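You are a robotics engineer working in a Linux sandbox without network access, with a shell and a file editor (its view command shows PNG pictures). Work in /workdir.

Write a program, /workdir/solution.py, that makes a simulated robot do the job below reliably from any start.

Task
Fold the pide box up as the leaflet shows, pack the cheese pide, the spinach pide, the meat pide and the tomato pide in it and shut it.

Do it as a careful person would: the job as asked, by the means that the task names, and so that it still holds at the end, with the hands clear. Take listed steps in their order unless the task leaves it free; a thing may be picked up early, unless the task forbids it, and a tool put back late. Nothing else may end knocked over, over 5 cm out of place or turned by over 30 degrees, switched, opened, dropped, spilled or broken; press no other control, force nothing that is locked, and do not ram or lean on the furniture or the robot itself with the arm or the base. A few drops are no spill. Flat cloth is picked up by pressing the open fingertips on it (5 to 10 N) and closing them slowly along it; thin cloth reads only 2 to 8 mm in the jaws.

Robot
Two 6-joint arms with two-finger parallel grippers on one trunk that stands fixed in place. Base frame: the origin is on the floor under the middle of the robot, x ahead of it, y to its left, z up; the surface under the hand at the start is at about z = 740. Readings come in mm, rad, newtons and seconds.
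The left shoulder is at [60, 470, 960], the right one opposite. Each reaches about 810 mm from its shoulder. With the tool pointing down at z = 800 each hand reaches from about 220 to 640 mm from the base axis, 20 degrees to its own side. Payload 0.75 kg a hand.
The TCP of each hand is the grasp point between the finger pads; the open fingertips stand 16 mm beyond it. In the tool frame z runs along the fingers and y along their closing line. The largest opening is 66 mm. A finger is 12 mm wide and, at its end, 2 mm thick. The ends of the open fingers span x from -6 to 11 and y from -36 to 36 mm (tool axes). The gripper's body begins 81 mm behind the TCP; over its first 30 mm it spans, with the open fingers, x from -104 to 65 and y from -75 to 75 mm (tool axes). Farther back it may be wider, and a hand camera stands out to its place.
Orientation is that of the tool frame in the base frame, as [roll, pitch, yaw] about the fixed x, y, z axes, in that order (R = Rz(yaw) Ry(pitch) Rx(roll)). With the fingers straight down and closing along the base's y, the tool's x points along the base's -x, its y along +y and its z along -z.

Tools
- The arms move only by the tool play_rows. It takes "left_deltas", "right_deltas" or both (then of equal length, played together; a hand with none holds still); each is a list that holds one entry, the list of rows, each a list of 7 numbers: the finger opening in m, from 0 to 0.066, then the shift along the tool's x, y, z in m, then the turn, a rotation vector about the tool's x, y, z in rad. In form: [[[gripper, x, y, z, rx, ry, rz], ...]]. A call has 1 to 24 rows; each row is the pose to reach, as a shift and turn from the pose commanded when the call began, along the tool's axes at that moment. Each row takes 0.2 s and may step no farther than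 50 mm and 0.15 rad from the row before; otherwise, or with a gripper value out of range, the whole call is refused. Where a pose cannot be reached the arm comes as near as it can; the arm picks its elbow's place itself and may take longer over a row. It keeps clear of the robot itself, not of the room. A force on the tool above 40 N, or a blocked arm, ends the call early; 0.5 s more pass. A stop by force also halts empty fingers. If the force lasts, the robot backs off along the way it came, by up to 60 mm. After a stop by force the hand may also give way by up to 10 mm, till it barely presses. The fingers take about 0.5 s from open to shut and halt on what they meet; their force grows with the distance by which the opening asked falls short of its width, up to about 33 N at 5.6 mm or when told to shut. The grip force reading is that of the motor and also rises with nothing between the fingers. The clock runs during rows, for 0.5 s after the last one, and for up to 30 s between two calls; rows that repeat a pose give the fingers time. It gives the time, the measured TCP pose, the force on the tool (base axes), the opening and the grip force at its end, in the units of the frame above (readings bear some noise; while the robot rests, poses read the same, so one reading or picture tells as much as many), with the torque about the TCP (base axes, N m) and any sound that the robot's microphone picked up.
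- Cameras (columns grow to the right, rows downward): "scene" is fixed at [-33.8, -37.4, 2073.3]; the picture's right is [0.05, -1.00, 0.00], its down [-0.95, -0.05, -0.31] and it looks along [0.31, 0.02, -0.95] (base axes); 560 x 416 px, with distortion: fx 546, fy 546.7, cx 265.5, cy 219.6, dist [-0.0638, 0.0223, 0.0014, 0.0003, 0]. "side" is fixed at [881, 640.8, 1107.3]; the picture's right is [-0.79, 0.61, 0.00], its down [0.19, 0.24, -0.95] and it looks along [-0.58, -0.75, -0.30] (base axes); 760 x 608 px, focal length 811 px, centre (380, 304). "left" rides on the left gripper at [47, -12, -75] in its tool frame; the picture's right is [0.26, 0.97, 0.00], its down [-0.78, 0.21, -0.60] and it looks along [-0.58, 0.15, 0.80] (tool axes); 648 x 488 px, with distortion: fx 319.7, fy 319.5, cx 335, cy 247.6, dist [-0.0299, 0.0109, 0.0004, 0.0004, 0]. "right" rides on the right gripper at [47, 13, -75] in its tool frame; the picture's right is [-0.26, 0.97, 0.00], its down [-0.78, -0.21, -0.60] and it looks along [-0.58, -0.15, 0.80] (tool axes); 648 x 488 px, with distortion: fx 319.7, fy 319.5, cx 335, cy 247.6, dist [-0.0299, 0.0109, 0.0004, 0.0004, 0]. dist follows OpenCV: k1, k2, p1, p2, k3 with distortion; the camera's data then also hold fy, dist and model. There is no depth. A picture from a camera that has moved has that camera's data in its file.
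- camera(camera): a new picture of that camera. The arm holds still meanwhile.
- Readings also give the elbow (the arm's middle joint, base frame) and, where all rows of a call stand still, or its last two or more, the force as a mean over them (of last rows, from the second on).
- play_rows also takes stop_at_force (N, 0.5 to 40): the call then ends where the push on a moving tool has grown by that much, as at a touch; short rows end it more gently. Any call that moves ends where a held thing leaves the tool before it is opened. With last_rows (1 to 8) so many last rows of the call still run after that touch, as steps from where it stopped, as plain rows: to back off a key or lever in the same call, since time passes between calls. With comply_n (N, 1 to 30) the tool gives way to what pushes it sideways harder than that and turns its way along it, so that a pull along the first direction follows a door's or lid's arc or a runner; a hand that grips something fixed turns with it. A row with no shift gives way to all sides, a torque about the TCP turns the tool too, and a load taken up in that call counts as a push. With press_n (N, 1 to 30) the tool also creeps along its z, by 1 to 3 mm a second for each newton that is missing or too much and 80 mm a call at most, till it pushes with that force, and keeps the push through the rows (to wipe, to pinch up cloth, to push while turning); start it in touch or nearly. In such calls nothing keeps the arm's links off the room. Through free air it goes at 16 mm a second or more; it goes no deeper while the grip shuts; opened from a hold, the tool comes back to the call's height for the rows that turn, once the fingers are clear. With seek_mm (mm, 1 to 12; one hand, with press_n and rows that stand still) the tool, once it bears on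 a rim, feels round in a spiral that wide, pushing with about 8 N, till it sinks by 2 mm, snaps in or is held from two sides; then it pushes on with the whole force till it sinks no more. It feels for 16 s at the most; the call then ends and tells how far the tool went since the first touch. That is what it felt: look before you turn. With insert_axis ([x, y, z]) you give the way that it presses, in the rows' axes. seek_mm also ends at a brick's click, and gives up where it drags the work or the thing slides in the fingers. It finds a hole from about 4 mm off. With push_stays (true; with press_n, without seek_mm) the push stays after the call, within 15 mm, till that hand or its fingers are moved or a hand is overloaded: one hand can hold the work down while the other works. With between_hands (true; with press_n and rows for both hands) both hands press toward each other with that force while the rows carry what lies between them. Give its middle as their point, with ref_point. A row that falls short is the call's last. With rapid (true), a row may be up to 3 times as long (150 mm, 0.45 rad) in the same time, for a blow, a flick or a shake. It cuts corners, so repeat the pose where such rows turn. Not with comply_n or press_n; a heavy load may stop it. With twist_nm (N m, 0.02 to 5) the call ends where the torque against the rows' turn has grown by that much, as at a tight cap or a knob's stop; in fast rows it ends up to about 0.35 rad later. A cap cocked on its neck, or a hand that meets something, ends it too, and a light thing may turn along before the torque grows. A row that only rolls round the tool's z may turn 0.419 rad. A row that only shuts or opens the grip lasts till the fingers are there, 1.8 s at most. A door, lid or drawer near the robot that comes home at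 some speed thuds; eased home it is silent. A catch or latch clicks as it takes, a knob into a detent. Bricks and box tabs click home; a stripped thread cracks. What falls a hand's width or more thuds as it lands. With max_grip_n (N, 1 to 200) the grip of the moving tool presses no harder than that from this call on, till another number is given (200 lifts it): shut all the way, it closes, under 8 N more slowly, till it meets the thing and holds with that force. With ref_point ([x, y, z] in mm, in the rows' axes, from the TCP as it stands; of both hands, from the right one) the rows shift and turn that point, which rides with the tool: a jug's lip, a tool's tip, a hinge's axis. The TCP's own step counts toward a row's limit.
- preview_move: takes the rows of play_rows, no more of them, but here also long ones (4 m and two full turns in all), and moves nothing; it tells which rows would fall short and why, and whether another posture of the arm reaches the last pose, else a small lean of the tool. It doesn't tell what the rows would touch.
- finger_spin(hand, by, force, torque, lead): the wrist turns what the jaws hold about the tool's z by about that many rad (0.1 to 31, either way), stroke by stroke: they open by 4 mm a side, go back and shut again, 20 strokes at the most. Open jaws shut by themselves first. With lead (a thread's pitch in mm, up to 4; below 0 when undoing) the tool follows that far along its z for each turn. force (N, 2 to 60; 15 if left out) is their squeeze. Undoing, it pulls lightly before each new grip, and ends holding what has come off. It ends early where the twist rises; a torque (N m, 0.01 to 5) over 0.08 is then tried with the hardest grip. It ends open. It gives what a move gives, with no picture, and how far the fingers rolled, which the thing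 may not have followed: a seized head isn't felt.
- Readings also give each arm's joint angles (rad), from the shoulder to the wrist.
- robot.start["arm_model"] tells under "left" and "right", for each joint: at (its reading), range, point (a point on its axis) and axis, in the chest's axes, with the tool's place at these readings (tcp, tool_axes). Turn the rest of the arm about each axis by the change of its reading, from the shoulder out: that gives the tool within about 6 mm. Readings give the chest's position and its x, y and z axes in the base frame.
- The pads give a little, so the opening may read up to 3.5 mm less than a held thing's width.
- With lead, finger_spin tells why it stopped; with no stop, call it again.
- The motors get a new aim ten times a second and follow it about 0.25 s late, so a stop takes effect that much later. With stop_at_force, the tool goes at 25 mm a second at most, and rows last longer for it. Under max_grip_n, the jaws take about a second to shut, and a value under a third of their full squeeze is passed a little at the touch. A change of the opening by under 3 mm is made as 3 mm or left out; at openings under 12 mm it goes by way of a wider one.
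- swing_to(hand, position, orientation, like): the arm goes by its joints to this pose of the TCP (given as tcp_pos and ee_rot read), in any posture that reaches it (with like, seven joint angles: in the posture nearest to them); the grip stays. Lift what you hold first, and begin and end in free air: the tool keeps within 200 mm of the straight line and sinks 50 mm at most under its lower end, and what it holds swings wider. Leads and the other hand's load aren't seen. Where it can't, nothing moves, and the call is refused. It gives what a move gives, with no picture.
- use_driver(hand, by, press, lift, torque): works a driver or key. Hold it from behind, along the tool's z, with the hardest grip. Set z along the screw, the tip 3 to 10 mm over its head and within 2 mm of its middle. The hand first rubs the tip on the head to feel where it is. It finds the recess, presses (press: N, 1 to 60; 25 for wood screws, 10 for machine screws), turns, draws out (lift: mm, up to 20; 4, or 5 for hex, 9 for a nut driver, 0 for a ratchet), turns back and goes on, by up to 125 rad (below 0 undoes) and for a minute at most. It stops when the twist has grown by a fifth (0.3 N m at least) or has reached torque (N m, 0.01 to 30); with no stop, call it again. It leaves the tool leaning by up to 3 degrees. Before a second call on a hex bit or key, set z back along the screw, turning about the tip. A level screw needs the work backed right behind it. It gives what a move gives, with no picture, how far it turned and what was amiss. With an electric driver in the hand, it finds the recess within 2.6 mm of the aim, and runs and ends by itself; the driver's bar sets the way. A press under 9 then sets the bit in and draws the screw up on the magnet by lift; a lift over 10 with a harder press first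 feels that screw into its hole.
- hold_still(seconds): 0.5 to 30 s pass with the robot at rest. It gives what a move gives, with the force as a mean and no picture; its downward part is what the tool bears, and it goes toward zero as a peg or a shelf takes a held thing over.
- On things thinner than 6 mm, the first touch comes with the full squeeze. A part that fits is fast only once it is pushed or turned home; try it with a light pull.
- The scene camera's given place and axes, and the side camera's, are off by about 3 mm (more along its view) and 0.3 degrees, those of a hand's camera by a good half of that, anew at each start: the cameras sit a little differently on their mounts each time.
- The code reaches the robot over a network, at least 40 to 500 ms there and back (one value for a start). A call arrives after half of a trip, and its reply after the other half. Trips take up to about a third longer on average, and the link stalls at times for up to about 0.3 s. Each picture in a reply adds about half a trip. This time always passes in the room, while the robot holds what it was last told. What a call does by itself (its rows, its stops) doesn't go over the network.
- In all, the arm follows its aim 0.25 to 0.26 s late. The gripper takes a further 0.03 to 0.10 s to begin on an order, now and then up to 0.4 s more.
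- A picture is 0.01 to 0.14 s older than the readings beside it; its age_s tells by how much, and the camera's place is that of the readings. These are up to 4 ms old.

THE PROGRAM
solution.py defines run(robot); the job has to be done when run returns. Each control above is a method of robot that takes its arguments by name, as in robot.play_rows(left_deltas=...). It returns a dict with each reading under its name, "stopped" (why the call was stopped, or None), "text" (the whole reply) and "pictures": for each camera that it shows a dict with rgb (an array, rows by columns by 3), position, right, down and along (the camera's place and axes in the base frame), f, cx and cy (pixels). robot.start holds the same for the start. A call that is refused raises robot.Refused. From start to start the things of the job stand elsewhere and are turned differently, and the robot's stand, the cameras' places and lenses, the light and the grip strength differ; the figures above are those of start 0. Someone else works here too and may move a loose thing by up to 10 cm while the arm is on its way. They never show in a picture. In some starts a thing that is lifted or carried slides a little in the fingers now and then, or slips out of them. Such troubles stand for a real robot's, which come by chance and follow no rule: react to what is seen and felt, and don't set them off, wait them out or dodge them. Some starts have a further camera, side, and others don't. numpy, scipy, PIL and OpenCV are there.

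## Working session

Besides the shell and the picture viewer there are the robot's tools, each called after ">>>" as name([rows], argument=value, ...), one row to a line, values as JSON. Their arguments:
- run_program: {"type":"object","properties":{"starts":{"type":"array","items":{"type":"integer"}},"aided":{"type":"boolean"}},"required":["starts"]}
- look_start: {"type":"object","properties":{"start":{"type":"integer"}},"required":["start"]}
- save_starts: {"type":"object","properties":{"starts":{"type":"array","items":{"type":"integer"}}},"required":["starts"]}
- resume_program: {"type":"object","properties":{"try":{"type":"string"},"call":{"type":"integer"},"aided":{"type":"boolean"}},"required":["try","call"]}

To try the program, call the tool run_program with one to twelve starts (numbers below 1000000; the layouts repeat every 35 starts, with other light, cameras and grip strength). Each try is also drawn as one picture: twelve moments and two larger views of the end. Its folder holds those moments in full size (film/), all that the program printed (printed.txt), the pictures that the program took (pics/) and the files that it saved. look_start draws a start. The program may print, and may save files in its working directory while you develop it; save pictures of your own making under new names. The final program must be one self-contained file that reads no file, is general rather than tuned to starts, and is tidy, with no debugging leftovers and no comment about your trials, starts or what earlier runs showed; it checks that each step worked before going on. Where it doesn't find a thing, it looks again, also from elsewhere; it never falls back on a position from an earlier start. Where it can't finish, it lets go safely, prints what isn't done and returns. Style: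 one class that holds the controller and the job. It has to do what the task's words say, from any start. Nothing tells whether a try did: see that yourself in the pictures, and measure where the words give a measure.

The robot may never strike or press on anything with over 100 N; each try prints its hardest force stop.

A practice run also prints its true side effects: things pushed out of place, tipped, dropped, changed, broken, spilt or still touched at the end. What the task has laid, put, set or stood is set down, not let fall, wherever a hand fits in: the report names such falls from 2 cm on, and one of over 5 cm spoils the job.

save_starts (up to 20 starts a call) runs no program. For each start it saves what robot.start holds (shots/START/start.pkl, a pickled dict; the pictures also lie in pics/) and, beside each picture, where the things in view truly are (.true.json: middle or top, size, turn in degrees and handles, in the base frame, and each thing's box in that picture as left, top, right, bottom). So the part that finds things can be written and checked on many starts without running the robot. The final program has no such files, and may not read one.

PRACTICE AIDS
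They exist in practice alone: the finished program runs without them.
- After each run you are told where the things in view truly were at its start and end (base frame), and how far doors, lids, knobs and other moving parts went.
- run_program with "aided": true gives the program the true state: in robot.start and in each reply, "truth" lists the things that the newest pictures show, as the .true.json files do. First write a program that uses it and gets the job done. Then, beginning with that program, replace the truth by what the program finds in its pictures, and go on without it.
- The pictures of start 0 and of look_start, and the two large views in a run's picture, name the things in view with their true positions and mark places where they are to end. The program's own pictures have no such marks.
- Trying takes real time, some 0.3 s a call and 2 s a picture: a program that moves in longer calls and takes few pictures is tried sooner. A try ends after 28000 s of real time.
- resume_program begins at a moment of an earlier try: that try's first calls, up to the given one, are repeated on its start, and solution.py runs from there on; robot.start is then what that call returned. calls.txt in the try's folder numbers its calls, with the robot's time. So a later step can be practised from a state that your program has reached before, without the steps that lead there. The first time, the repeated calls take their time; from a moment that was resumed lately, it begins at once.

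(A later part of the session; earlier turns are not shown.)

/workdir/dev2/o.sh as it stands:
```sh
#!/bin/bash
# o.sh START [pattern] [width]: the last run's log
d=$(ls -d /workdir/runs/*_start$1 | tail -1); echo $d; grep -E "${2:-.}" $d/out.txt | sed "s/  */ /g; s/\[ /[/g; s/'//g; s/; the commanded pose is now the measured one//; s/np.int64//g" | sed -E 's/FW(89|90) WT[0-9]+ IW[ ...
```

```bash
cd /workdir/dev2; sed -n 330,630p job.py
```

```text
            self.move(hand, [(*under(55, CARD)[:2], 0, NO_LOAD)], rest=1)
            self.check_pinch(hand, panel)

    # The folds

    def fold_side(self, side):
        """Raises a side wall by its front ear, creases it past upright, and turns the ear in."""
        hand, wall, ear = 'right', named(side, 'side'), named(side, 'front ear')
        inward, upright = (20, 84) if side == NEAR else (8, 90)
        self.creasing, folded = (wall, ear), {wall: 87, ear: 84}
        if self.stands(folded):
            return
        self.require(self.folds()[wall] < 20, 'the wall is stuck half way')

        def held(raised, turned, swung=upright, opening=0, pull=0, back=0):
            folds = {wall: raised, ear: turned}
            axes, (cos, sin) = placed(ear, folds)[1], cos_sin(swung)
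            tool = aligned(axes[:, 2], axes @ vec(side * sin, -cos, 0))
            grip = spot(ear, folds, side * (136 - 6 * cos_sin(inward)[1]), extent(ear)[2] + 8)
            push = pull * placed(wall, {wall: raised + 0.7 * turned})[1][:, 2]
            return self.waypoint(grip + (6 - back) * tool[:, 2], tool, opening, push=push)

        def creasing(first, last, size):
            return [held(angle, min(0, 2 * (137 - angle))) for angle in steps(first, last, size)]
        self.bring(WORK_PLACE[side], 0)
        self.hold('left', -52 * side, 28, tilted(-32))
        self.mark('holding for ' + wall)  #dev
        self.prise(hand, ear, 131 * side, -side * inward, 46)
        self.scoop(hand, ear, 136 * side, -side * inward, 14)
        self.move(hand, [held(angle, 55, np.interp(angle, (0, 85), (-inward, upright)), pull=5) for angle in steps(0, 85, 5)],
                  max_grip_n=16)
        self.check_pinch(hand, ear)
        self.move(hand, [held(93 - angle / 7, angle) for angle in steps(55, 0, 7)] + creasing(93, 148, 5), max_grip_n=200)
        self.wait(10)
        self.move(hand, creasing(148, 90, 6) + [held(max(86, 90 - angle / 8), angle) for angle in steps(0, 158, 8)], spin=8.3)
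        self.check_pinch(hand, ear)
        self.move(hand, [held(np.interp(angle, (88, 120), (91, 86)), angle) for angle in steps(158, 88, 8)]
                  + [held(91, 88, opening=16, back=back) for back in (0, 0, 60)], spin=8.3)
        self.loosen(3, 1.5)
        self.lift('left', 70, 66)
        self.confirm('right', folded)
        self.look('left', span=15)

    def close_front(self):
        self.creasing = ('front wall', 'inner wall')
        self.bring(WORK_PLACE[NEAR], 20)
        self.hold('left', -10, 70, tilted(-45), 22)
        self.mark('holding for front')  #dev
        if self.folds()['front wall'] < 20:
            self.crease_front()
        self.roll_front()
        self.seat_tabs()

    def crease_front(self):
        """Creases the front wall and its inner wall."""
        hand, panel, x, depth = 'right', 'inner wall', 28, 14

        def held(wall, hem, strain=0, opening=0, back=0):
            tool = tilted(90 - wall - hem)
            return self.waypoint(spot(panel, hemmed(wall, hem), x, extent(panel)[2] + depth) - back * tool[:, 2], tool, opening,
                                 push=strain * (9 * tool[:, 1] + 5 * tool[:, 2]))
        self.prise(hand, panel, x, 0, 52)
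        self.scoop(hand, panel, x, 0, depth)
        self.move(hand, [held(34 - 8 * t, 21 + 89 * t, min(1, 3 * t) * 0.7) for t in steps(0, 1, 0.09)])
        self.status(hand, 0, 'hemmed'); self.peek(hand)  #dev
        self.move(hand, [held(wall, 136 - wall) for wall in steps(26, 82, 7)], rest=3)
        self.check_pinch(hand, panel)
        self.move(hand, [held(wall, 54) for wall in steps(82, 38, 7)] + [held(38, 54, 0, 14, back) for back in (0, 0, depth + 25)])
        self.peek(hand)  #dev
        for crease, angle in hemmed(38, 56).items():
            self.expect(crease, angle)
        self.mark('creased front')  #dev

    def roll_front(self):
        """Stands the front wall up with one finger and rolls its inner wall over the ears with the other."""
        hand, panel, x = 'right', 'inner wall', 36

        def raising(wall, back=0, height=0):
            folds, tool = {'front wall': wall}, tilted(np.interp(wall, (40, 80), (50, 66)))
            return self.waypoint(spot('front wall', folds, x, -122, -CARD / 2) - back * tool[:, 2] + height * UP, tool, 66, -1,
                                 placed('front wall', folds)[1][:, 2] * np.interp(wall, (30, 80), (0, 6)))

        def rolling(hem):
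            folds = hemmed(89, hem)
            tip = spot(panel, folds, x, extent(panel)[2] + 7, -CARD / 2)
            span = tip[1:] - (-88.5, np.interp(hem, (55, 95, 125, 180), (38, 29, 19, 15)))
            tilt = min(np.degrees(np.arctan2(span[1], span[0])), 0.7 * (178 - hem))
            push = placed(panel, folds)[1][:, 2] * np.interp(hem, (50, 100, 130, 170), (0, 6, 5, 0))
            return self.waypoint(tip, tilted(tilt), span[0] / cos_sin(tilt)[0] - np.interp(hem, (90, 150), (0, 2)), 1,
                                 push + vec(0, np.interp(hem, (50, 100, 130, 170), (5, 5, 7, 3)), 0))
        self.move(hand, [raising(14, 70, 35), raising(14, 70)], 25, free=True)
        self.move(hand, [raising(14)] + [raising(wall) for wall in steps(14, 88, 8)], 15)
        for first, last in ((40, 90), (90, 120), (120, 140), (140, 160), (160, 176)):
            self.move(hand, [rolling(hem) for hem in steps(first, last, 6)], 15, rest=1)
        self.status(hand, 1, 'rolled'); self.peek(hand)  #dev
        position, tool, _, load = rolling(180)
        self.move(hand, [(position, tool, 0, load)], rest=2)
        self.wait_until(lambda: self.opening(hand) < 11, 24)
        self.status(hand, 1, 'squeezed'); self.peek(hand)  #dev
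        self.require(6 < self.opening(hand) < 14, 'the inner wall has not come down against the front wall')

    def seat_tabs(self):
        """Presses on the top of the pinched front wall till its tabs click into their slots."""
        tool, self.clicked = tilted(-70, -2), False
        self.move('right', [(*self.pose('right'), 0, NO_LOAD)], rest=1, max_grip_n=10)
        self.lift('left', 45)
        self.move('left', [self.waypoint((-80, y, z), tool, 0) for y, z in ((-20, 75), (-97, 63))], free=True)
        self.move('left', [self.waypoint((-80, -97, 54), tool, 0, push=-32 * UP)], 4)
        self.move('right', [(*self.pose('right'), 0, np.r_[-22 * UP, 0, 0, 0])])
        self.wait_until(lambda: self.clicked, 60)
        self.status('right', 1, 'pulling'); self.status('left', 0, 'pressing'); self.peek('right')  #dev
        self.move('right', [(*self.pose('right'), opening, NO_LOAD) for opening in (0, 0, 24)], max_grip_n=200)
        self.lift('right', 70, 66)
        self.wait(6)
        self.lift('left', 70, 66)
        self.require(self.clicked, 'the tabs have not clicked')
        for crease in ('front wall', 'wall top', 'inner wall', 'near side', 'far side', 'near front ear', 'far front ear'):
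            self.expect(crease, 89.5, 1)
        self.loosen(4, 2)
        for camera in HANDS:
            self.look(camera, span=15)
        self.move('left', [self.waypoint((-60, 30, 150), tilted(-45), 66)], free=True)
        self.fly('left', self.waypoint((0, 200, 150), tilted(-20), 66))

    def fold_back_ear(self, side):
        """Takes a back ear from above and turns it into the tray."""
        hand, ear = 'left', named(side, 'back ear')
        self.creasing, first = (ear,), np.clip(self.folds()[ear], 0, 56)

        def held(angle, opening=0, height=0):
            folds = {**self.folds(), ear: angle}
            _, along, across = placed(ear, folds)[1].T
            tool = (about('y', -side * np.interp(angle, (10, 55), (20, 0)))
                    @ aligned(-across, UP - np.interp(angle, (112, 144), (0, 0.2)) * along))
            return self.waypoint(spot(ear, folds, 138 * side, 121) - height * tool[:, 2], tool, opening)
        if self.stands({ear: 95}):
            return
        if self.holding != 'wall':
            self.drag(REAR_WORK_PLACE)
        self.fly(hand, held(first, 66, 90))
        self.look(hand, 20, 15)
        self.move(hand, [held(first, 40, 35), held(first, 40)], 20, free=True)
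        self.move(hand, [held(angle, 13) for angle in steps(first - 8, 56, 8)] + [held(56)], spin=8.3, rest=1)
        self.check_pinch(hand, ear)
        self.move(hand, [held(angle) for angle in steps(56, 160, 8)], spin=8.3)
        self.wait(8)
        self.check_pinch(hand, ear)
        self.move(hand, [held(angle) for angle in steps(160, 88, 8)] + [held(88, 16, height) for height in (0, 0, 60)], spin=8.3)
        self.loosen(2, 1)
        self.lift(hand, 40, 66)
        self.confirm(hand, {ear: 89})

    def raise_lid(self):
        """Lifts the lid by its flap till the back wall stands against the ears, and lets it sink back."""
        hand, depth = 'left', 24
        self.creasing = ('back wall',)

        def behind(angle, back=0):
            tool = tilted(np.interp(angle, (37, 62), (-35, -10)))
            tip = spot('flap', {'back wall': angle, 'flap': 18}, 0, extent('flap')[2] - depth, -CARD / 2)
            return self.waypoint(tip - back * tool[:, 2], tool, 50, 1)
        if self.folds()['back wall'] > 28:
            return
        self.fly(hand, self.waypoint((0, 300, 130), tilted(-15), 66))
        self.hold_base()
        self.prise(hand, 'flap', 0, 0, 50)
        self.mark('prised flap')  #dev
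        self.scoop(hand, 'flap', 0, 0, depth, pinch=False)
        self.peek()  #dev
        self.move(hand, [behind(angle) for angle in steps(37, 98, 5)], 20)
        self.wait(10)
        self.status(hand, 1, 'lid up'); self.peek()  #dev
        self.move(hand, [behind(angle) for angle in steps(98, 36, 5)] + [behind(36, 60)], 20)
        self.expect('lid', 0, 4)
        self.lift(hand, 20, 66)
        self.confirm(hand, {'back wall': 45}, 32)
        self.look('scene')

    def lid_slope(self):
        return self.folds()['back wall'] + 0.75 * self.folds()['lid']

    def leave_lid(self, hand, angles):
        """Draws the hand away from a part of the lid and looks whether that has stayed folded."""
        self.expect('back wall', self.folds()['back wall'], 6)
        self.expect('lid', self.folds()['lid'], 3)
        self.loosen(1.5, 1)
        self.lift(hand, 30, 66)
        self.confirm(hand, angles, 22)
        self.look('scene', span=7)

    def fold_wing(self, side):
        wing = named(side, 'wing')
        self.creasing = (wing,)
        self.hold_base()
        if self.folds()[wing] < 55:
            self.turn_wing(side, wing)
            self.mark('turned ' + wing)  #dev
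        self.press_wing(side, wing)

    def turn_wing(self, side, wing):
        """Takes a wing of the open lid by its front corner and turns it in."""
        hand, lid, slope = 'left', self.folds()['lid'], self.lid_slope()

        def folds(raised, turned=0):
            flex = lid + np.clip((raised - slope) / 5, 0, 6)
            return {'back wall': raised - 0.75 * flex, 'lid': flex, wing: turned}

        def held(raised, turned, swung, opening=0, back=0):
            axes, (cos, sin) = placed(wing, folds(raised, turned))[1], cos_sin(swung)
            tool = aligned(-side * axes[:, 2], axes @ vec(side * sin, cos, 0))
            return self.waypoint(spot(wing, folds(raised, turned), 135 * side, 266) + (6 - back) * tool[:, 2], tool, opening)

        def under(raised, opening, back=0):
            tool = self.box_frame()[1].T @ held(64, 0, -10)[1]
            edge = spot(wing, folds(raised), 135 * side, 280, -CARD / 2)
            return self.waypoint(edge + (20 - back) * tool[:, 2], tool, opening, side)
        self.fly(hand, under(slope - 5, 66, 75))
        self.look(hand)
        slope = self.lid_slope()
        self.move(hand, [under(slope - 5, 66)], 20, free=True)
        self.move(hand, [under(raised, np.interp(raised, (slope, 64), (50, 16))) for raised in steps(slope - 5, 64, 5)]
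                  + [held(64, 0, -10)] * 2, 20, rest=2, max_grip_n=16)
        self.check_pinch(hand, wing)
        self.move(hand, [held(64 - turned / 15, turned, np.interp(turned, (0, 136), (-10, 50))) for turned in steps(0, 136, 8)],
                  spin=8.3)
        self.move(hand, [held(55, 144, 52)], rest=3, max_grip_n=200)
        self.check_pinch(hand, wing)
        self.move(hand, [held(np.interp(turned, (76, 144), (slope + 4, 55)), turned, 52) for turned in steps(144, 76, 8)]
                  + [held(slope + 4, 76, 52, 18, back) for back in (0, 0, 60)], 25, 8.3)
        self.leave_lid(hand, {wing: 73})

    def press_wing(self, side, wing):
        """Squeezes a wing against the lid, since it springs back a long way and has to clear the side wall."""
        hand, rest = 'left', self.folds()[wing]

        def astride(turned, opening=None, back=0, reach=None):
            folds, reach = {**self.folds(), wing: turned}, reach or np.interp(turned, (80, 130), (29, 34))
            upper, lower = (spot(panel, folds, side * (107 + k * reach), 262, -CARD / 2) for panel, k in ((wing, 1), ('lid', -1)))
            tool = aligned(lower - upper, placed('lid', folds)[1][:, 1])
            return self.waypoint((upper + lower) / 2 - tool @ vec(7 * side, 0, back), tool,
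                                 np.linalg.norm(upper - lower) - 2 if opening is None else opening)
        self.fly(hand, astride(rest, 66, 95, 20))
        self.look(hand)
        self.move(hand, [astride(rest, 66, 0, 20), astride(rest, 66)], 20, free=True)
        self.move(hand, [astride(turned) for turned in steps(rest - 8, 160, 8)] + [astride(170, 0)], rest=4)
        self.check_pinch(hand, wing)
        self.move(hand, [astride(turned, 0.8 * (175 - turned)) for turned in steps(170, 90, 10)]
                  + [astride(90, 66, back, 20) for back in (0, 90)], 25)
        self.loosen(0, 2.5)
        self.leave_lid(hand, {wing: 95})

    def fold_flap(self):
        """Pinches the flap of the open lid and creases it."""
        hand, lid, slope = 'left', self.folds()['lid'], self.lid_slope()
        self.creasing = ('flap',)

        def held(raised, turned, opening=0, back=0):
            folds, tool = {'back wall': raised - 0.75 * lid, 'lid': lid, 'flap': turned}, tilted(raised + lid / 4 + turned - 90)
            return self.waypoint(spot('flap', folds, 0, extent('flap')[2] - 19) - back * tool[:, 2], tool, opening)
        self.hold_base()
        self.expect('flap', self.folds()['flap'], 12)
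        self.fly(hand, held(slope, 18, 66, 75))
        self.look(hand, span=22)
        slope = self.lid_slope()
        self.move(hand, [held(slope, 18, 66)], 20, free=True)
        self.move(hand, [held(slope, 18)], rest=1)
        self.check_pinch(hand, 'flap')
        self.move(hand, [held(slope + t * (28 - slope), 18 + 92 * t) for t in steps(0, 1, 0.08)], rest=2)
        self.check_pinch(hand, 'flap')
        self.move(hand, [held(28 + t * (slope - 28), 110 - 55 * t) for t in steps(0, 1, 0.15)]
                  + [held(slope, 55, 30, back) for back in (0, 0, 50)])
        self.leave_lid(hand, {'flap': 58})
        self.lift('right', 90, 66)
        self.holding = None
        self.look('right')

    def shut_lid(self):
        self.creasing = ('back wall', 'lid')
        self.clear_view()
        if not self.stands(SHUT):
            self.tuck_in()
        self.press_shut()
        self.park(*HANDS)
        self.loosen(4, 2)
        for crease in ('flap', 'near wing', 'far wing'):
            self.expect(crease, 90, 2)
        self.judge(self.picture('scene'), (SHUT, SPRUNG_OPEN, {'back wall': 70, 'lid': 65}), 7)
        self.require(self.stands(SHUT), 'it has sprung open')

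    def tuck_in(self):
        """Pushes the lid over from behind and leads its flap down behind the front wall along the other hand's fingers."""
        lid = self.folds()['lid']
        slope = self.folds()['back wall'] + lid

        def folds(angle, flap=0):
            wall = min(89, angle - lid - np.clip((angle - slope) / 5, 0, 9))
            return {'back wall': wall, 'lid': angle - wall, 'flap': flap}

        def behind(angle, back=0):
            reach = np.interp(angle, (66, 88, 98, 112, 135), (147, 110, 70, 52, 48))
            tip = spot('lid', folds(angle), 0, extent('lid')[0] + reach, -CARD / 2)
```

```bash
cd /workdir/dev2; sed -n 630,890p job.py; cat dev.py
```

```text
            tip = spot('lid', folds(angle), 0, extent('lid')[0] + reach, -CARD / 2)
            tool = tilted(np.interp(angle, (88, 112, 150), (-60, -48, -30)))
            push = placed('lid', folds(angle))[1][:, 2] * np.interp(angle, (slope, slope + 50, 158, 168), (0, 200, 200, 750)) / reach
            return self.waypoint(tip - back * tool[:, 2], tool, np.interp(angle, (150, 158, 162), (66, 59, 62)), -1,
                                 push - vec(0, np.interp(angle, (90, 110), (0, 2)), 0))

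        def guiding(y, z, tilt, push=0):
            return self.waypoint((0, y, z), tilted(tilt), 0, push=(0, push, 0))

        def tucking(flap):
            _, y, z = spot('flap', folds(158, flap), 0, extent('flap')[2], -CARD / 2)
            return guiding(y - 2, z - 14, np.interp(flap, (55, 105), (12, 27)), np.interp(flap, (50, 70), (0, 4)))
        self.fly('right', guiding(-110, 100, 55))
        self.check_place()
        self.move('right', [guiding(-82, 64, 55)], 20, free=True)
        self.move('right', [self.waypoint((0, -82, 52), tilted(55), 0, push=-14 * UP)], 4)
        self.status('right', 0, 'on wall')  #dev
        position, *others = behind(slope - 8, 45)
        self.fly('left', (position + 70 * UP, *others))
        self.move('left', [behind(slope - 8, 45), behind(slope - 8)], 25, free=True)
        for first, last in ((slope - 8, 142), (142, 158)):
            self.move('left', [behind(angle) for angle in steps(first, last, 4)], 15, rest=1)
            self.status('left', -1, 'lid down'); self.peek()  #dev
            self.require(self.pose('left')[0][2] - self.goal('left')[0][2] < 6.5, 'a wing has caught on a wall')
        for crease, angle in SPRUNG_OPEN.items():
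            self.expect(crease, angle, 8)
        self.mark('lid down')  #dev
        self.move('right', [guiding(*place) for place in ((-82, 54, 55), (-95, 59, 55), (-125, 62, 50), (-118, 80, 12))], 20, free=True)
        self.move('right', [tucking(flap) for flap in steps(40, 105, 6)], 8, rest=1)
        self.status('right', 0, 'flap pushed'); self.peek()  #dev
        angles = steps(158, 171, 1.3)
        self.play({'left': self.line('left', [behind(angle) for angle in angles]),
                   'right': self.line('right', [guiding(-72, np.interp(angle, (158, 163), (57, 49)),
                                                        np.interp(angle, (158, 171), (27, 35)), 3) for angle in angles])}, rest=2)
        self.status('right', 0, 'flap in'); self.status('left', -1, 'flap in'); self.peek()  #dev
        entered = self.fingertip('left', -1)[2] < 63.5
        self.move('left', [(*self.pose('left'), self.asked['left'], self.load['left'] / 3)])
        self.move('right', [guiding(*place) for place in ((-82, 57, 38), (-95, 61, 38), (-125, 64, 38), (-125, 100, 25))], 8)
        self.require(entered, 'the flap has not gone in')
        self.status('left', -1, 'guide out'); self.peek()  #dev

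    def press_shut(self):
        """Presses the lid down till it is flush with the front wall, on which the other finger comes to bear."""
        def spanning(height, force=0):
            return self.waypoint((0, -81, height), tilted(8), 20, -1, -force * UP)
        self.move('right', [spanning(100)], 20, free=True)
        self.move('right', [spanning(78), spanning(56, 4), spanning(52, 19)], 5)
        self.lift('left', 60, 66)
        self.wait(8)
        self.status('right', -1, 'pressed'); self.peek()  #dev
        self.require(self.fingertip('right', -1)[2] < 58, 'it does not go down')
        self.lift('right', 70, 66)

    # The pides. Their places are x, y and the turn of their length away from y.

    def clear_view(self):
        """Parks the hands, and brings the tray back if it has been moved far."""
        self.park(*HANDS)
        self.was_moved()
        if apart(REAR_WORK_PLACE, self.state[BOX]) > 35:
            self.bring(REAR_WORK_PLACE, 0)
            self.park(*HANDS)

    def in_tray(self, place):
        """A pide's place in the box's frame."""
        origin, axes = self.box_frame()
        return vec(*((vec(*place[:2], TABLE) - origin) @ axes)[:2], (place[2] - self.state[BOX][2] + 90) % 180 - 90)

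    def lies_in_tray(self, place):
        return (np.abs(self.in_tray(place) - (0, 4, 0)) < (92, 23, 20)).all()

    def floor_at(self, picture, place):
        """The height of what a pide lies on: the tray, the bare table or the board."""
        if (np.abs(self.in_tray(place)[:2]) < (112, 87)).all():
            return TABLE + CARD
        flanks = np.array([(x, y, 0) for x in (-29, 29) for y in range(-30, 31, 5)]) @ about('z', place[2]).T
        bare = sample(self.cardness(picture), project(picture, self.view(picture), vec(*place[:2], BOARD) + flanks)) < -0.5
        self.note('   bare', bare.mean())  #dev
        return TABLE if bare.mean() > 0.75 else BOARD

    def find_pide(self, kind, packed):
        """A pide's place and the height of what it lies on. The meat pide is the duller of the two red ones."""
        for picture in self.viewpoints():
            places = []
            for _ in range(2 if kind == 'meat' else 1):
                places.append(self.spot_pide(picture, kind, *WITHIN_REACH, BOARD, packed + places))
                if places[-1] is None:
                    break
            else:
                place = min(places, key=lambda place: self.redness(picture, place))
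                floor = self.floor_at(picture, place)
                return self.match_filling(picture, kind, place, (20, 20), 1, floor, [place[2]], packed)[1], floor
        raise RuntimeError('it is not in sight')

    def grip_for(self, place, floor, hands=HANDS):
        """The squarest grip on a pide that one of these hands can reach."""
        axes, cramped = about('z', place[2]), np.interp(self.in_tray(place)[0], (185, 215), (-10, 0))

        def grip(hand, effort):
            tilt, skew, incline = (np.interp(effort, (0, 1, 2.4), angles)
                                   for angles in ((20, 35, 36), (0, 0, 34), (cramped, cramped, 22)))
            k = SIGN[hand]
            return Grip(hand, about('z', -k * skew) @ about('y', -incline) @ tilted(k * tilt, 0, 90 * k),
                        vec(0, k * tilt / 12, 1.5 + 5 * cos_sin(tilt)[1] + GRIPPED / 2 * abs(cos_sin(incline)[1])), tilt, skew)

        def elbow(grip):
            position = vec(*place[:2], floor) + axes @ (grip.tip - grip.tool @ TIP)
            return inverse(grip.hand, position, axes @ grip.tool)[2] - max(0, self.error(grip.hand)[2])
        grips = [max((grip(hand, effort) for hand in hands), key=elbow) for effort in np.linspace(0, 2.4, 49)]
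        best = next((grip for grip in grips if elbow(grip) > np.interp(grip.tilt, (29, 35), (0.9, 0.72))), max(grips, key=elbow))
        self.note('   grip', best.hand, best.tilt, best.skew, elbow(best) * 100)  #dev
        return best

    def sight_closely(self, hand, kind, place, floor):
        """A pide's place, bettered by a hand's camera, whose flat view tells less along its length than across it."""
        seen = self.spot_pide(self.picture(hand), kind, place, (28, 28), floor)
        self.require(seen is not None and np.linalg.norm((seen - place)[:2]) < 22, 'it is not where it was seen')
        along = about('z', seen[2])[:2, 1]
        return seen + vec(*(0.75 * along * ((place - seen)[:2] @ along)), 0)

    def grasp(self, kind, place, floor):
        """Takes a pide gently across its middle. Gives the grip and the waypoints over its place."""
        grip = self.grip_for(place, floor)
        hand, sunk = grip.hand, -1.5

        def over(height, opening, back=0, aside=0, turned=0):
            axes, height = about('z', place[2] + turned), height - sunk + abs(grip.tool[2, 1]) * max(0, opening - GRIPPED) / 2
            return (vec(*place[:2], floor + height) + axes @ (grip.tip - grip.tool @ (TIP + vec(-aside, 0, back))),
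                    axes @ grip.tool, opening, NO_LOAD)
        self.fly(hand, over(30, 66, 110, 20))
        for back, aside in ((70, 18), (25, 6), (8, 0)):
            place = self.sight_closely(hand, kind, place, floor)
            if aside:
                grip = self.grip_for(place, floor, [hand])
            self.move(hand, [over(0, 66, back, aside)], 15 + back / 3, free=True)
        for _ in range(3):
            self.move(hand, [over(0, 55)], 5)
            high = self.pose(hand)[0][2] - over(sunk, 55)[0][2]
            self.note('      high', high)  #dev
            if high < 1.2:
                break
            sunk += high
        self.status(hand, 0, 'at pide')  #dev
        self.move(hand, [over(0, 0)], rest=10, max_grip_n=5)
        self.status(hand, 0, 'has pide'); self.note(self.reply[hand + '_grasp_force'])  #dev
        self.require(self.opening(hand) > 15, 'it is not in the jaws')
        self.way_back, sunk = (hand, over), 0
        return grip, over

    def swivel(self, kind, place, floor):
        """Slides a far pide round till it points at the shoulder, so that it can be gripped squarely."""
        grip, over = self.grasp(kind, place, floor)
        x, y = SHOULDER[grip.hand][:2] - place[:2]
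        turned = 0.85 * np.degrees(np.arctan(-x / y)) - place[2] + SIGN[grip.hand] * grip.skew
        self.way_back = None

        def nearer(opening, back=0):
            position, *others = over(1, opening, back, 0, turned)
            return position - vec(8, 22 * SIGN[grip.hand], 0), *others
        self.move(grip.hand, [nearer(0)], spin=4)
        self.status(grip.hand, 0, 'swivelled'); self.note('   turned', turned)  #dev
        self.move(grip.hand, [nearer(55, back) for back in (0, 0, 0, 35)] + [nearer(66, 115)], 15, max_grip_n=200)
        self.park(grip.hand)

    def pick(self, kind, packed):
        place, floor = self.find_pide(kind, packed)
        if self.grip_for(place, floor).skew > 9:
            self.swivel(kind, place, floor)
            place = self.find_pide(kind, packed)[0]
        grip, over = self.grasp(kind, place, floor)
        self.carry(grip.hand, self.line(grip.hand, [over(15, 0), over(66, 0)], 12))
        self.status(grip.hand, 0, 'lifted'); self.peek(grip.hand); self.note(self.seen.get(kind + ' pide'))  #dev
        return grip

    def carry(self, hand, path):
        if not self.play({hand: path}, free=True, carrying=True) or self.opening(hand) < 15:
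            self.way_back = None
            raise RuntimeError('it has slipped out of the jaws')

    def set_down(self, hand, over):
        """Lowers the pide in a hand onto a place, given as the waypoints over it, and lets go."""
        self.carry(hand, self.line(hand, [over(66, 0), over(27, 0)], 12))
        self.move(hand, [over(1, 0)], 5)
        self.status(hand, 0, 'set down'); self.pides()  #dev
        opening, self.way_back = self.opening(hand) + 9, None
        self.move(hand, [over(1, opening, back) for back in (0, 0, 0, 35)] + [over(1, 66, 115)], 15, max_grip_n=200)

    def put(self, grip, x):
        """Carries the pide in a hand round the lid and sets it down in the tray."""
        hand, dip = grip.hand, grip.tilt - 20
        tool, clear = about('x', -SIGN[hand] * dip) @ grip.tool, 66 + 62 * cos_sin(dip)[1]

        def over(height, opening, back=0):
            return self.waypoint(vec(x, 4, CARD + height) + grip.tip - back * tool[:, 2], tool, opening)

        def passing(x, y):
            return self.waypoint(vec(x, y, CARD + 72) + grip.tip, grip.tool, 0)
        start = self.fingertip(hand)
        if start[0] > 112 or start[1] > 45:
            self.carry(hand, self.arc(hand, passing(175, start[1])))
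            self.carry(hand, self.line(hand, [passing(160, min(start[1], 45))], 25))
        self.carry(hand, self.line(hand, [over(clear, 0)], 25))
        if self.was_moved():
            self.carry(hand, self.line(hand, [over(clear + 15, 0)], 25))
            self.look(hand)
        self.set_down(hand, over)

    def nudge(self, place, x):
        """Slides a pide along the tray's floor toward a side wall with two fingertips."""
        start, way = self.in_tray(place), np.sign(x)
        lead = way * (26 if way > 0 else 24)

        def beside(x, height, opening=50):
            return self.waypoint((x - lead, start[1], height), DOWN, opening)
        clear = start[0] - way * (7 + 28 * abs(cos_sin(start[2])[1]))
        self.fly('right', beside(clear, 90))
        self.check_place()
        self.move('right', [beside(clear, CARD + 5)], 15, free=True)
        self.move('right', [beside(x, CARD + 5)], 6)
        self.status('right', 0, 'nudged')  #dev
        self.move('right', [beside(x - way * 5, CARD + 6), beside(x - way * 5, 110, 66)], 20, free=True)
        self.loosen(3, 1)

    def survey_tray(self):
        """The places of the pides that lie properly in the tray."""
        self.fly('right', self.waypoint((-70, 0, 150), DOWN, 66))
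        self.check_place()
        picture, seen, contents = self.picture('right'), [], {}
        self.require(self.absorb(picture), 'the tray does not show')
        for kind in FILLINGS:
            place = self.spot_pide(picture, kind, self.state[BOX], (100, 50), TABLE + CARD, seen)
            if place is not None:
                seen.append(place)
                if self.lies_in_tray(place):
                    contents['meat' if kind == 'tomato' and 'meat' not in contents else kind] = place
        return contents

    def tidy_tray(self):
        """Makes room for the next pide, and gives the places of those that are in."""
        contents = self.survey_tray()

        def astray(kind):
            slot = SLOTS[kind][1]
            return kind in contents and (slot - self.in_tray(contents[kind])[0]) * np.sign(slot) > 9
        for kind in list(contents)[-2:]:
            if len(contents) < len(FILLINGS) and astray(kind):
                self.nudge(contents[kind], SLOTS[kind][1])
                contents = self.survey_tray()
                self.require(not astray(kind), f'the {kind} pide has not slid to its place')
        return contents

    def pack(self, kind):
        self.clear_view()
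        packed = self.tidy_tray()
        if kind not in packed:
            self.park('right')
            self.put(self.pick(kind, list(packed.values())), SLOTS[kind][0])
            self.park('left')
            self.require(kind in self.tidy_tray(), 'it does not lie in the tray')
"""Development harness: logging, marks, dry runs."""
import glob, pickle, copy, time, os, traceback
from geo import *
from arms import Arms
from eyes import Eyes
from job import Job
np.set_printoptions(precision=1,suppress=True,linewidth=220)
TRUE={n:'pide box '+n.replace('near','left').replace('far','right').replace('wing','lid wing').replace('flap','lid flap') for n in CREASES}
SHORT={n:''.join(w[0] for w in n.split()) for n in CREASES}|{'front wall':'FW','wall top':'WT','inner wall':'IW','back wall':'BW','lid':'LID','flap':'FLAP'}
def true_box(seen):
    folds={n:seen[t]['now'] for n,t in TRUE.items() if t in seen}
    P=[(spot(n,folds,*(PANELS[n][3].min(0)+PANELS[n][3].max(0))/2)[:2],seen[t]['centre'][:2]) for n,t in TRUE.items() if t in seen and (PANELS[n][0]=='base' or PANELS[n][0] in folds) and 'wing' not in n and 'inner' not in n]
    if 'pide box' in seen: P.append(((0,0),seen['pide box']['centre'][:2]))
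    if len(P)<4: return (vec(*seen['pide box']['centre'][:2],seen['pide box']['yaw']) if 'pide box' in seen else None),folds
    A,B=(np.array(x,float) for x in zip(*P)); H=(A-A.mean(0)).T@(B-B.mean(0)); y=np.degrees(np.arctan2(H[0,1]-H[1,0],H[0,0]+H[1,1]))
    return vec(*(B.mean(0)-about('z',y)[:2,:2]@A.mean(0)),y),folds
class Dev(Job,Arms,Eyes):
    KEEP=('robot','out','marks','pics','debug','moves','way_back')
    def __init__(s,robot,resume=None):
        s.out=open('out.txt','w',buffering=1); s.marks={}; s.pics=[]; s.moves=[]; s.n=0; s.seen={}; s.flags={}; s.robot=robot
        if resume:
            found=[m for f in glob.glob(f'/workdir/runs/{resume[0]}*/marks.pkl') for k,m in pickle.load(open(f,'rb')).items() if k.startswith(resume[1])]
            s.__dict__.update(min(found,key=lambda m:sum(np.abs(vec(*m['reply'][h+'_tcp_pos'])-robot.start[h+'_tcp_pos']).sum() for h in HANDS)+abs(m['reply']['time_s']-robot.start['time_s'])/100))
            s.way_back=None; s.__dict__.setdefault('holding',None); s.__dict__.setdefault('creasing',())
        else: Job.__init__(s,robot)
    def note(s,*a): print(f'[{s.n} {s.reply["time_s"]:.0f}s]',*a,file=s.out)
    def log_call(s):
        s.n+=1; r=s.reply
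        extra=[l for l in r['text'].split('\n') if not l.split(':')[0] in r and 'allow a turn' not in l and 'stops so far' not in l]
        extra+=[f'{k}: {v}' for k,v in r.items() if 'sound' in k or 'heard' in k or 'click' in str(v)[:80]]
        if extra or r['stopped']: s.note('   !!',r['stopped'],extra)
    def log_picture(s,camera,reply):
        s.n+=1; s.seen={t['name']:t for t in (reply.get('truth') or [])}
        s.pics.append(dict(camera=camera,n=s.n,picture=reply['pictures'][camera],seen=s.seen,vars=s.snapshot()))
    def log_move(s,h,moved,free):
        s.moves.append(dict(n=s.n,hand=h,aim=s.aim[h].copy(),q=s.joints(h),trend=s.trend[h].copy(),trim=s.trim[h].copy(),moved=moved,free=free,load=s.load[h].copy(),cmd=inverse(h,*s.command[h]),wrench=np.r_[s.reply[h+'_wrist_force'],s.reply[h+'_torque']]))
    SKIP=()
    def brief(s,f): return ' '.join(f'{SHORT[n]}{a:.0f}' for n,a in f.items() if abs(a)>1.5 and SHORT[n] not in s.SKIP)
    def truth(s):
        box,folds=true_box(s.seen); return box,s.brief(folds)
    def log_fit(s,p,state,doubt,found,missed,good):
        box,folds=s.truth(); c=p['camera']; d=''
        if c in HANDS:
            def rel(st): P,R=forward(c,p['joints']+s.error(c,st)); o,B=s.box_frame(st); return B.T@(P+R@TIP-o)
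            d=f'tip {rel(state)} moved {rel(state)-rel(s.state)}'
        s.note('  see',c,'ok' if good else 'BAD',f'{found.sum()}/{missed.sum()}',d,'box',state[BOX],'' if box is None else f'err {state[BOX]-box}',s.brief(s.folds(state)),'| true',folds)
        px,f,m,_=s.debug; im=p['rgb'].copy()
        for u,ff,mm in zip(px,f,m): cv2.circle(im,tuple(np.rint(u).astype(int)),2,(0,0,255) if ff else (255,0,0) if mm else (255,255,0),-1)
        cv2.imwrite(f'fit_{s.n:03d}_{c}.jpg',im[:,:,::-1])
    def peek(s,camera='scene'):
        s.log_picture(camera,s.robot.camera(camera=camera)); b=s.seen.get('pide box'); s.note('  peek',camera,*s.truth(),b and b['tilt'] or '')
    def probe(s,camera):
        keep=copy.deepcopy((s.state,s.doubt,s.seen_from)); s.loosen(3,1); s.look(camera); s.state,s.doubt,s.seen_from=keep
    def log_pide(s,p,kind,likeness,place,floor):
        t=s.seen.get(kind+' pide'); e=''
        if t: e=place-vec(*t['centre'][:2],t['yaw']-90); e[2]=(e[2]+90)%180-90
        s.note('  pide',kind,p['camera'],f'{likeness:.2f} floor {floor:.0f}',place,'in box',s.in_tray(place),'err',e,t and (t['foot_top_z'],t['tilt']))
    def pides(s,camera='scene'):
        s.log_picture(camera,s.robot.camera(camera=camera)); b,_=true_box(s.seen)
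        for k in FILLINGS:
            t=s.seen.get(k+' pide')
            if t and b is not None and abs(t['centre'][0]-b[0])<130: s.note('   true',k,(vec(*t['centre'])-(*b[:2],TABLE))@about('z',b[2]),'yaw',round((t['yaw']-b[2])%180-90),'tilt',t['tilt'],'box',b)
    def status(s,h,f=0,tag=''):
        (p,R),(g,G),B=s.pose(h),s.goal(h),s.box_frame()[1]
        s.note(tag,h,'tip',s.fingertip(h,f),'err',(p-g)@B,'rot',np.degrees(rotvec(R@G.T))@B,'F',s.force(h),'gap',s.opening(h))
    def check(s,h,q,g):
        a=s.aim[h]; bad=[]
        if min(q[2],a[2])<.72: bad.append(f'reach {q[2]:.2f}')
        if abs(a[3])>2.8 or abs(a[5])>2.9 or not .25<a[4]<2.1 or a[1]>1.2: bad.append(f'joints {np.round(a,2).tolist()}')
        P,R=s.goal(h)
        G=np.array([[x*(1-t)+X*t,y*(g/2+2+20*t),16-62*t] for t in np.linspace(0,1,8) for x,X in ((-1,-27),(10,21)) for y in (-1,1)]+[[x,y,z] for x in (-104,-55) for y in (-22,22) for z in (-98,-135)]+[[x,y,z] for x in (45,65) for y in (-24,24) for z in (-76,-95)]+[[x,y,z] for x in (-30,14) for y in (-max(52,42+g/2),max(52,42+g/2)) for z in (-70,-105)]+[[5,y*(g/2+40),-45] for y in (-1,1)])@R.T+P
        d=np.hypot(np.clip(G[:,0]-178,0,None),np.clip(G[:,2]-838,0,None)).min()
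        if d<10: bad.append(f'stand {d:.0f}')
        if G[32:,2].min()<752: bad.append(f'table {G[32:,2].min()-740:.0f}')
        def balls(k):
            P,R=s.goal(k); return [(P+R@c,r) for c,r in gripper_balls(s.asked[k])]+[(P-R[:,2]*z,r) for z,r in ((115,38),(150,45),(200,52))]
        d=min(np.linalg.norm(c-C)-r-R for c,r in balls('left') for C,R in balls('right'))
        if d<15: bad.append(f'hands {d:.0f}')
        for b in bad:
            k=(s.n,h,b.split()[0])
            if k not in s.flags: s.flags[k]=b; s.note('   CHECK',h,b,'line',[f.lineno for f in traceback.extract_stack() if f.filename.endswith('job.py')])
    def snapshot(s): return copy.deepcopy({k:v for k,v in s.__dict__.items() if k not in s.KEEP and k!='reply'}|{'reply':{k:v for k,v in s.reply.items() if k!='pictures'}})
    def mark(s,name='end'): s.marks[name]=s.snapshot(); s.note('MARK',name,s.n)
    def dump(s):
        s.mark(); pickle.dump(s.moves,open('moves.pkl','wb')); pickle.dump(s.pics,open('pics.pkl','wb')); pickle.dump(s.marks,open('marks.pkl','wb'))
    def go(s,first,last=None):
        plan=s.plan(); names=[p[0] for p in plan]; i=[first in n for n in names].index(True); k=[last in n for n in names].index(True)+1 if last else None
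        s.plan=lambda:plan[i:k]; s.KEEP+=('plan',); s.work()
```

```bash
cd /workdir/dev2; cat t18.py; ./o.sh 14 "." 200 | tail -70
```

```text
import sys,pickle,glob,json; sys.path[:0]=['.','/workdir/dev']
from dev import *
import util,eyes
class Rb: pass
def pictures():
    for S in range(37):
        st=pickle.load(open(f'/workdir/shots/{S}/start.pkl','rb')); r=Rb(); r.start=st
        os.chdir('/tmp/dry'); s=Dev(r); yield f's{S}',s,s.prepare('scene',st['pictures']['scene']),util.truth(S)
    for f in sorted(glob.glob('/workdir/runs/068*/pics.pkl')+glob.glob('/workdir/runs/077*/pics.pkl')):
        L=pickle.load(open(f,'rb')); out=open(f.replace('pics.pkl','out.txt')).read()
        ns={int(n) for n in re.findall(r'\[(\d+) \d+s\]\s+pide \w+ \w+ [-0-9.]+ floor 752',out)}; k=0
        for p in L:
            if p['n'] not in ns or (p['camera']!='scene' and not (f.count('077_start11') and 350<p['n']<360)): continue
            s=Dev.__new__(Dev); s.__dict__.update(p['vars']); s.out=open('/dev/null','w')
            yield f.split('/')[3]+f':{p["n"]}',s,s.prepare(p['camera'],p['picture']),p['seen']
res={}
for name,s,p,seen in pictures():
    for sat in ((.33,.45),(.2,.3),(.12,.2)):
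        eyes.SATURATION=sat
        for k in ('cheese','spinach','meat'):
            known=[]; T=[(n,seen[n+' pide']['centre']) for n in ([k] if k!='meat' else ['meat','tomato']) if n+' pide' in seen]; red={}
            for i in range(3 if k=='meat' else 2):
                _,pl=s.match_filling(p,k,(500,0),(280,500),3,BOARD,range(-90,90,10),known)
                L,pl=s.match_filling(p,k,pl,(8,8),1,BOARD,pl[2]+np.arange(-7,8),known); known.append(pl)
                hit=[(n,c) for n,c in T if np.linalg.norm(pl[:2]-c[:2])<40]
                if hit and hit[0][1][2]>758 and L>.28: red[hit[0][0]]=s.redness(p,pl)
                res.setdefault((sat,k),[]).append((bool(hit),bool(hit) and hit[0][1][2]>758,L,name,pl))
            if len(red)==2 and sat==(.2,.3): res.setdefault('red',[]).append((red['meat'],red['tomato']))
pickle.dump(res,open('/tmp/res.pkl','wb'))
R=np.array(res.pop('red')); print(len(R),'ratio',np.percentile(R[:,1]/R[:,0],(0,5,50,100)))
for key,v in res.items():
    t=sorted((round(float(x[2]),2),x[3]) for x in v if x[1] and x[3][0]!='s'); f=sorted(((round(float(x[2]),2),x[3],x[4].round().tolist()) for x in v if not x[0]),reverse=True)
    print(key,len(t),'true',t[:3],np.median([x[0] for x in t]),'false',f[:4])
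[434 874s] see scene ok 496/3 box [324.8 -20.2 0.6] err [4.2 43.7 1.6] BW53 LID40 FLAP66 nbe82 nw85 fbe85 fw94 | true LID41 FLAP57 nw93 fw92
[434 874s] MARK setback 434 434
[436 879s] swept [0. -3. 0.]
[437 886s] lost command right [10.5 -2.2 -13.6 -1.3 -14.3 2.3]
[438 886s] swept [0. -3. 0.]
[440 891s] on wall right tip [-1.6 -81.8 51.9] err [-1.5 0.2 -0.2] rot [0.3 -0.1 0.6] F [-0.9 -2.7 15.6] gap 0.0
[443 900s] lid down left tip [-0.5 46.5 81.9] err [-0.5 -4.2 1.5] rot [-0.4 0.3 -0. ] F [0.2 0.5 2.6] gap 65.9
[444 900s] peek scene [321.4 -24.7 -0.9] BW81 LID62 FLAP57 nbe89 fbe89 
[445 902s] lid down left tip [-1.1 40.1 69.1] err [-1.1 -3.7 0.1] rot [-0.4 0.4 -0. ] F [-0.6 -1.3 1.6] gap 58.7
[446 902s] peek scene [321.4 -24.7 -1. ] BW86 LID71 FLAP57 nbe89 fbe89 
[446 902s] MARK lid down 446
[448 910s] flap pushed right tip [1.1 -70.8 57.2] err [1.1 1.1 0. ] rot [0.2 0.2 -0.1] F [1. -1.3 -0.8] gap 0.0
[449 910s] peek scene [321.7 -24.5 -1. ] BW87 LID71 FLAP102 nbe89 fbe89 
[450 914s] flap in right tip [-1.1 -72.2 46.9] err [-1. -0.2 -2.1] rot [0. 0.3 0.2] F [0.6 -2.8 -0.6] gap 0.0
[450 914s] flap in left tip [-1.6 36.7 61.2] err [-1.4 -3.5 2.4] rot [-0.4 0.2 -0.3] F [0.7 0.5 15.3] gap 62.6
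[451 914s] peek scene [321.6 -24.4 -1.1] BW86 LID80 FLAP102 nbe89 fbe89 
[453 919s] guide out left tip [-1.6 33.4 62.7] err [0.1 -3.8 1.6] rot [-0.3 0.2 -0.3] F [0.8 0.1 2.2] gap 61.6
[454 919s] peek scene [321.7 -25.7 -1.1] BW88 LID77 FLAP58 nbe90 fbe90 fw91 
[457 926s] lost command left [-0.5 9. -14.3 -5.7 12. 4.9]
[458 935s] pressed right tip [1.1 -82.2 54.4] err [1. -1.2 2.3] rot [-0.2 -0.2 0.1] F [0.1 -2.4 21.3] gap 19.8
[459 935s] peek scene [321.5 -25.2 -1. ] BW87 LID91 FLAP6 nbe89 fbe89 
[462 941s] judge [(-160), (483), (458)]
[462 941s] see scene ok 485/1 box [324.9 -20.7 0.4] err [4. 36.2 7.7] BW52 LID55 FLAP90 nbe82 nw89 fbe85 fw91 | true LID54 FLAP27 nw92
[462 941s] SETBACK shut the lid it has sprung open
[467 948s] lost command left [15. -7.2 -0.3 2.1 2.2 14.7]
[468 948s] swept [0. -3. 0.]
[469 948s] judge [(489), (-278), (475), (468), (-251)]
[469 948s] see scene ok 471/1 box [324.8 -20.8 0.5] err [3.9 36.1 7.8] BW52 LID55 FLAP90 nbe82 nw88 ffe88 fbe85 fw91 | true LID54 FLAP27 nw92
[469 948s] judge [(497), (-244), (279), (477), (361)]
[469 948s] see scene ok 479/1 box [324.9 -20.8 0.5] err [3.9 36.1 7.8] BW52 LID56 FLAP90 nbe82 nw87 ffe88 fbe85 fw91 | true LID54 FLAP27 nw92
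[469 948s] MARK setback 469 469
[471 952s] swept [0. -3. 0.]
[473 959s] swept [0. -3. 0.]
[475 964s] on wall right tip [-0. -80.8 52.3] err [0. 1.2 0.3] rot [0.1 -0. 0.2] F [1.3 -0.1 12.6] gap 0.0
[478 972s] lid down left tip [1.9 57.7 84.8] err [1.6 -1.1 5. ] rot [-0.8 0.2 0.5] F [-0.7 4.7 6.4] gap 65.9
[479 972s] peek scene [324.2 -30.3 -2.3] FW91 WT86 IW93 BW76 LID57 FLAP27 nbe89 fbe119 
[480 975s] lid down left tip [-1.6 40.8 69.8] err [-1.8 -2.6 0.5] rot [-0.6 0.4 0.3] F [0.5 0. 0.1] gap 59.4
[481 975s] peek scene [324.4 -30.1 -2.2] FW91 WT86 IW93 BW84 LID70 FLAP27 nbe89 fbe89 
[481 975s] MARK lid down 481
[483 982s] flap pushed right tip [2.8 -73.9 53.8] err [2.9 -1.9 -3.3] rot [-0.4 0.5 -0.6] F [1.1 -3.2 -2.4] gap 0.0
[484 982s] peek scene [326.3 -30.7 -1.7] BW86 LID65 FLAP98 nbe89 fbe89 
[485 986s] flap in right tip [1.2 -73.4 47.5] err [1.3 -1.4 -1.5] rot [-0.1 0.3 -0.3] F [0.2 -4.6 -2.9] gap 0.0
[485 986s] flap in left tip [-1.4 37. 65.3] err [-1.6 -3. 6.1] rot [-0.8 0.3 0.4] F [0.8 3.3 17.3] gap 63.0
[486 986s] peek scene [325.9 -31.4 -1.9] BW85 LID74 FLAP102 nbe89 fbe89 
[488 991s] SETBACK shut the lid the flap has not gone in
[493 1001s] lost command left [-29.1 -1.3 -3.7 4.1 14.2 -28.4]
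[493 1001s] lost command right [-2.5 13.5 7.4 2.3 -13.9 1.1]
[494 1001s] swept [3. -12. 0.]
[494 1001s] see scene ok 483/1 box [327.2 -26.9 0.3] err [3.7 38.5 8.9] BW56 LID58 FLAP90 nbe82 nw86 ffe88 fbe85 fw91 | true LID57 FLAP55 nw91
[495 1001s] judge [(491), (-275), (-245), (481), (-55)]
[495 1001s] see scene ok 483/6 box [326.9 -26.6 0.2] err [3.4 38.8 8.9] BW56 LID57 FLAP90 nbe82 nw86 ffe88 fbe85 fw91 | true LID57 FLAP55 nw91
[495 1001s] judge [(502), (-226), (465), (481), (423)]
[495 1001s] see scene ok 486/2 box [327.1 -26.7 0.2] err [3.5 38.7 8.9] BW56 LID58 FLAP90 nfe88 nbe82 nw85 ffe88 fbe85 fw92 | true LID57 FLAP55 nw91
[495 1001s] MARK setback 495 495
[497 1006s] swept [0. -3. 0.]
[499 1012s] swept [0. -3. 0.]
[501 1017s] on wall right tip [-2.3 -81.7 52.3] err [-2.2 0.3 0.3] rot [0. -0.1 0.4] F [-0.3 1. 13. ] gap 0.0
[502 1020s] lost command left [26.2 -3.1 5.5 4.7 20.1 15.7]
[503 1022s] lost command left [-8.1 7.7 -8.4 -17.6 -7.6 11.2]
[504 1025s] lid down left tip [5.7 65.8 87. ] err [5.7 5.4 8. ] rot [-0.5 -0.2 0.1] F [-6.1 23.3 16.5] gap 64.4
[505 1025s] peek scene [327.3 -37.5 -2.3] FW91 WT87 IW92 BW66 LID60 nbe107 fbe103 fw87 
[505 1025s] SETBACK shut the lid a wing has caught on a wall
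[511 1035s] swept [3. -15. -1.5]
[511 1035s] see scene ok 490/1 box [329.8 -39.8 -1.3] err [5.1 38.2 9.1] BW56 LID58 FLAP90 nfe88 nbe82 nw84 ffe88 fbe85 fw92 | true LID57 FLAP55 nw86
[512 1035s] judge [(518), (-240), (500), (497), (-137)]
[512 1035s] see scene ok 500/1 box [329.6 -40.1 -1.3] err [4.9 37.9 9.1] FW91 WT86 IW90 BW55 LID58 FLAP90 nfe88 nbe82 nw84 ffe88 fbe85 fw92 | true LID57 FLAP55 nw86
[512 1035s] judge [(523), (-182), (479), (503), (442)]
[512 1035s] see scene ok 505/1 box [329.6 -40.1 -1.3] err [4.8 37.9 9.1] FW91 WT85 IW90 BW55 LID58 FLAP90 nfe88 nbe82 nw83 ffe88 fbe85 fw92 | true LID57 FLAP55 nw86
[512 1035s] MARK setback 512 512
[512 1035s] MARK end 512
```

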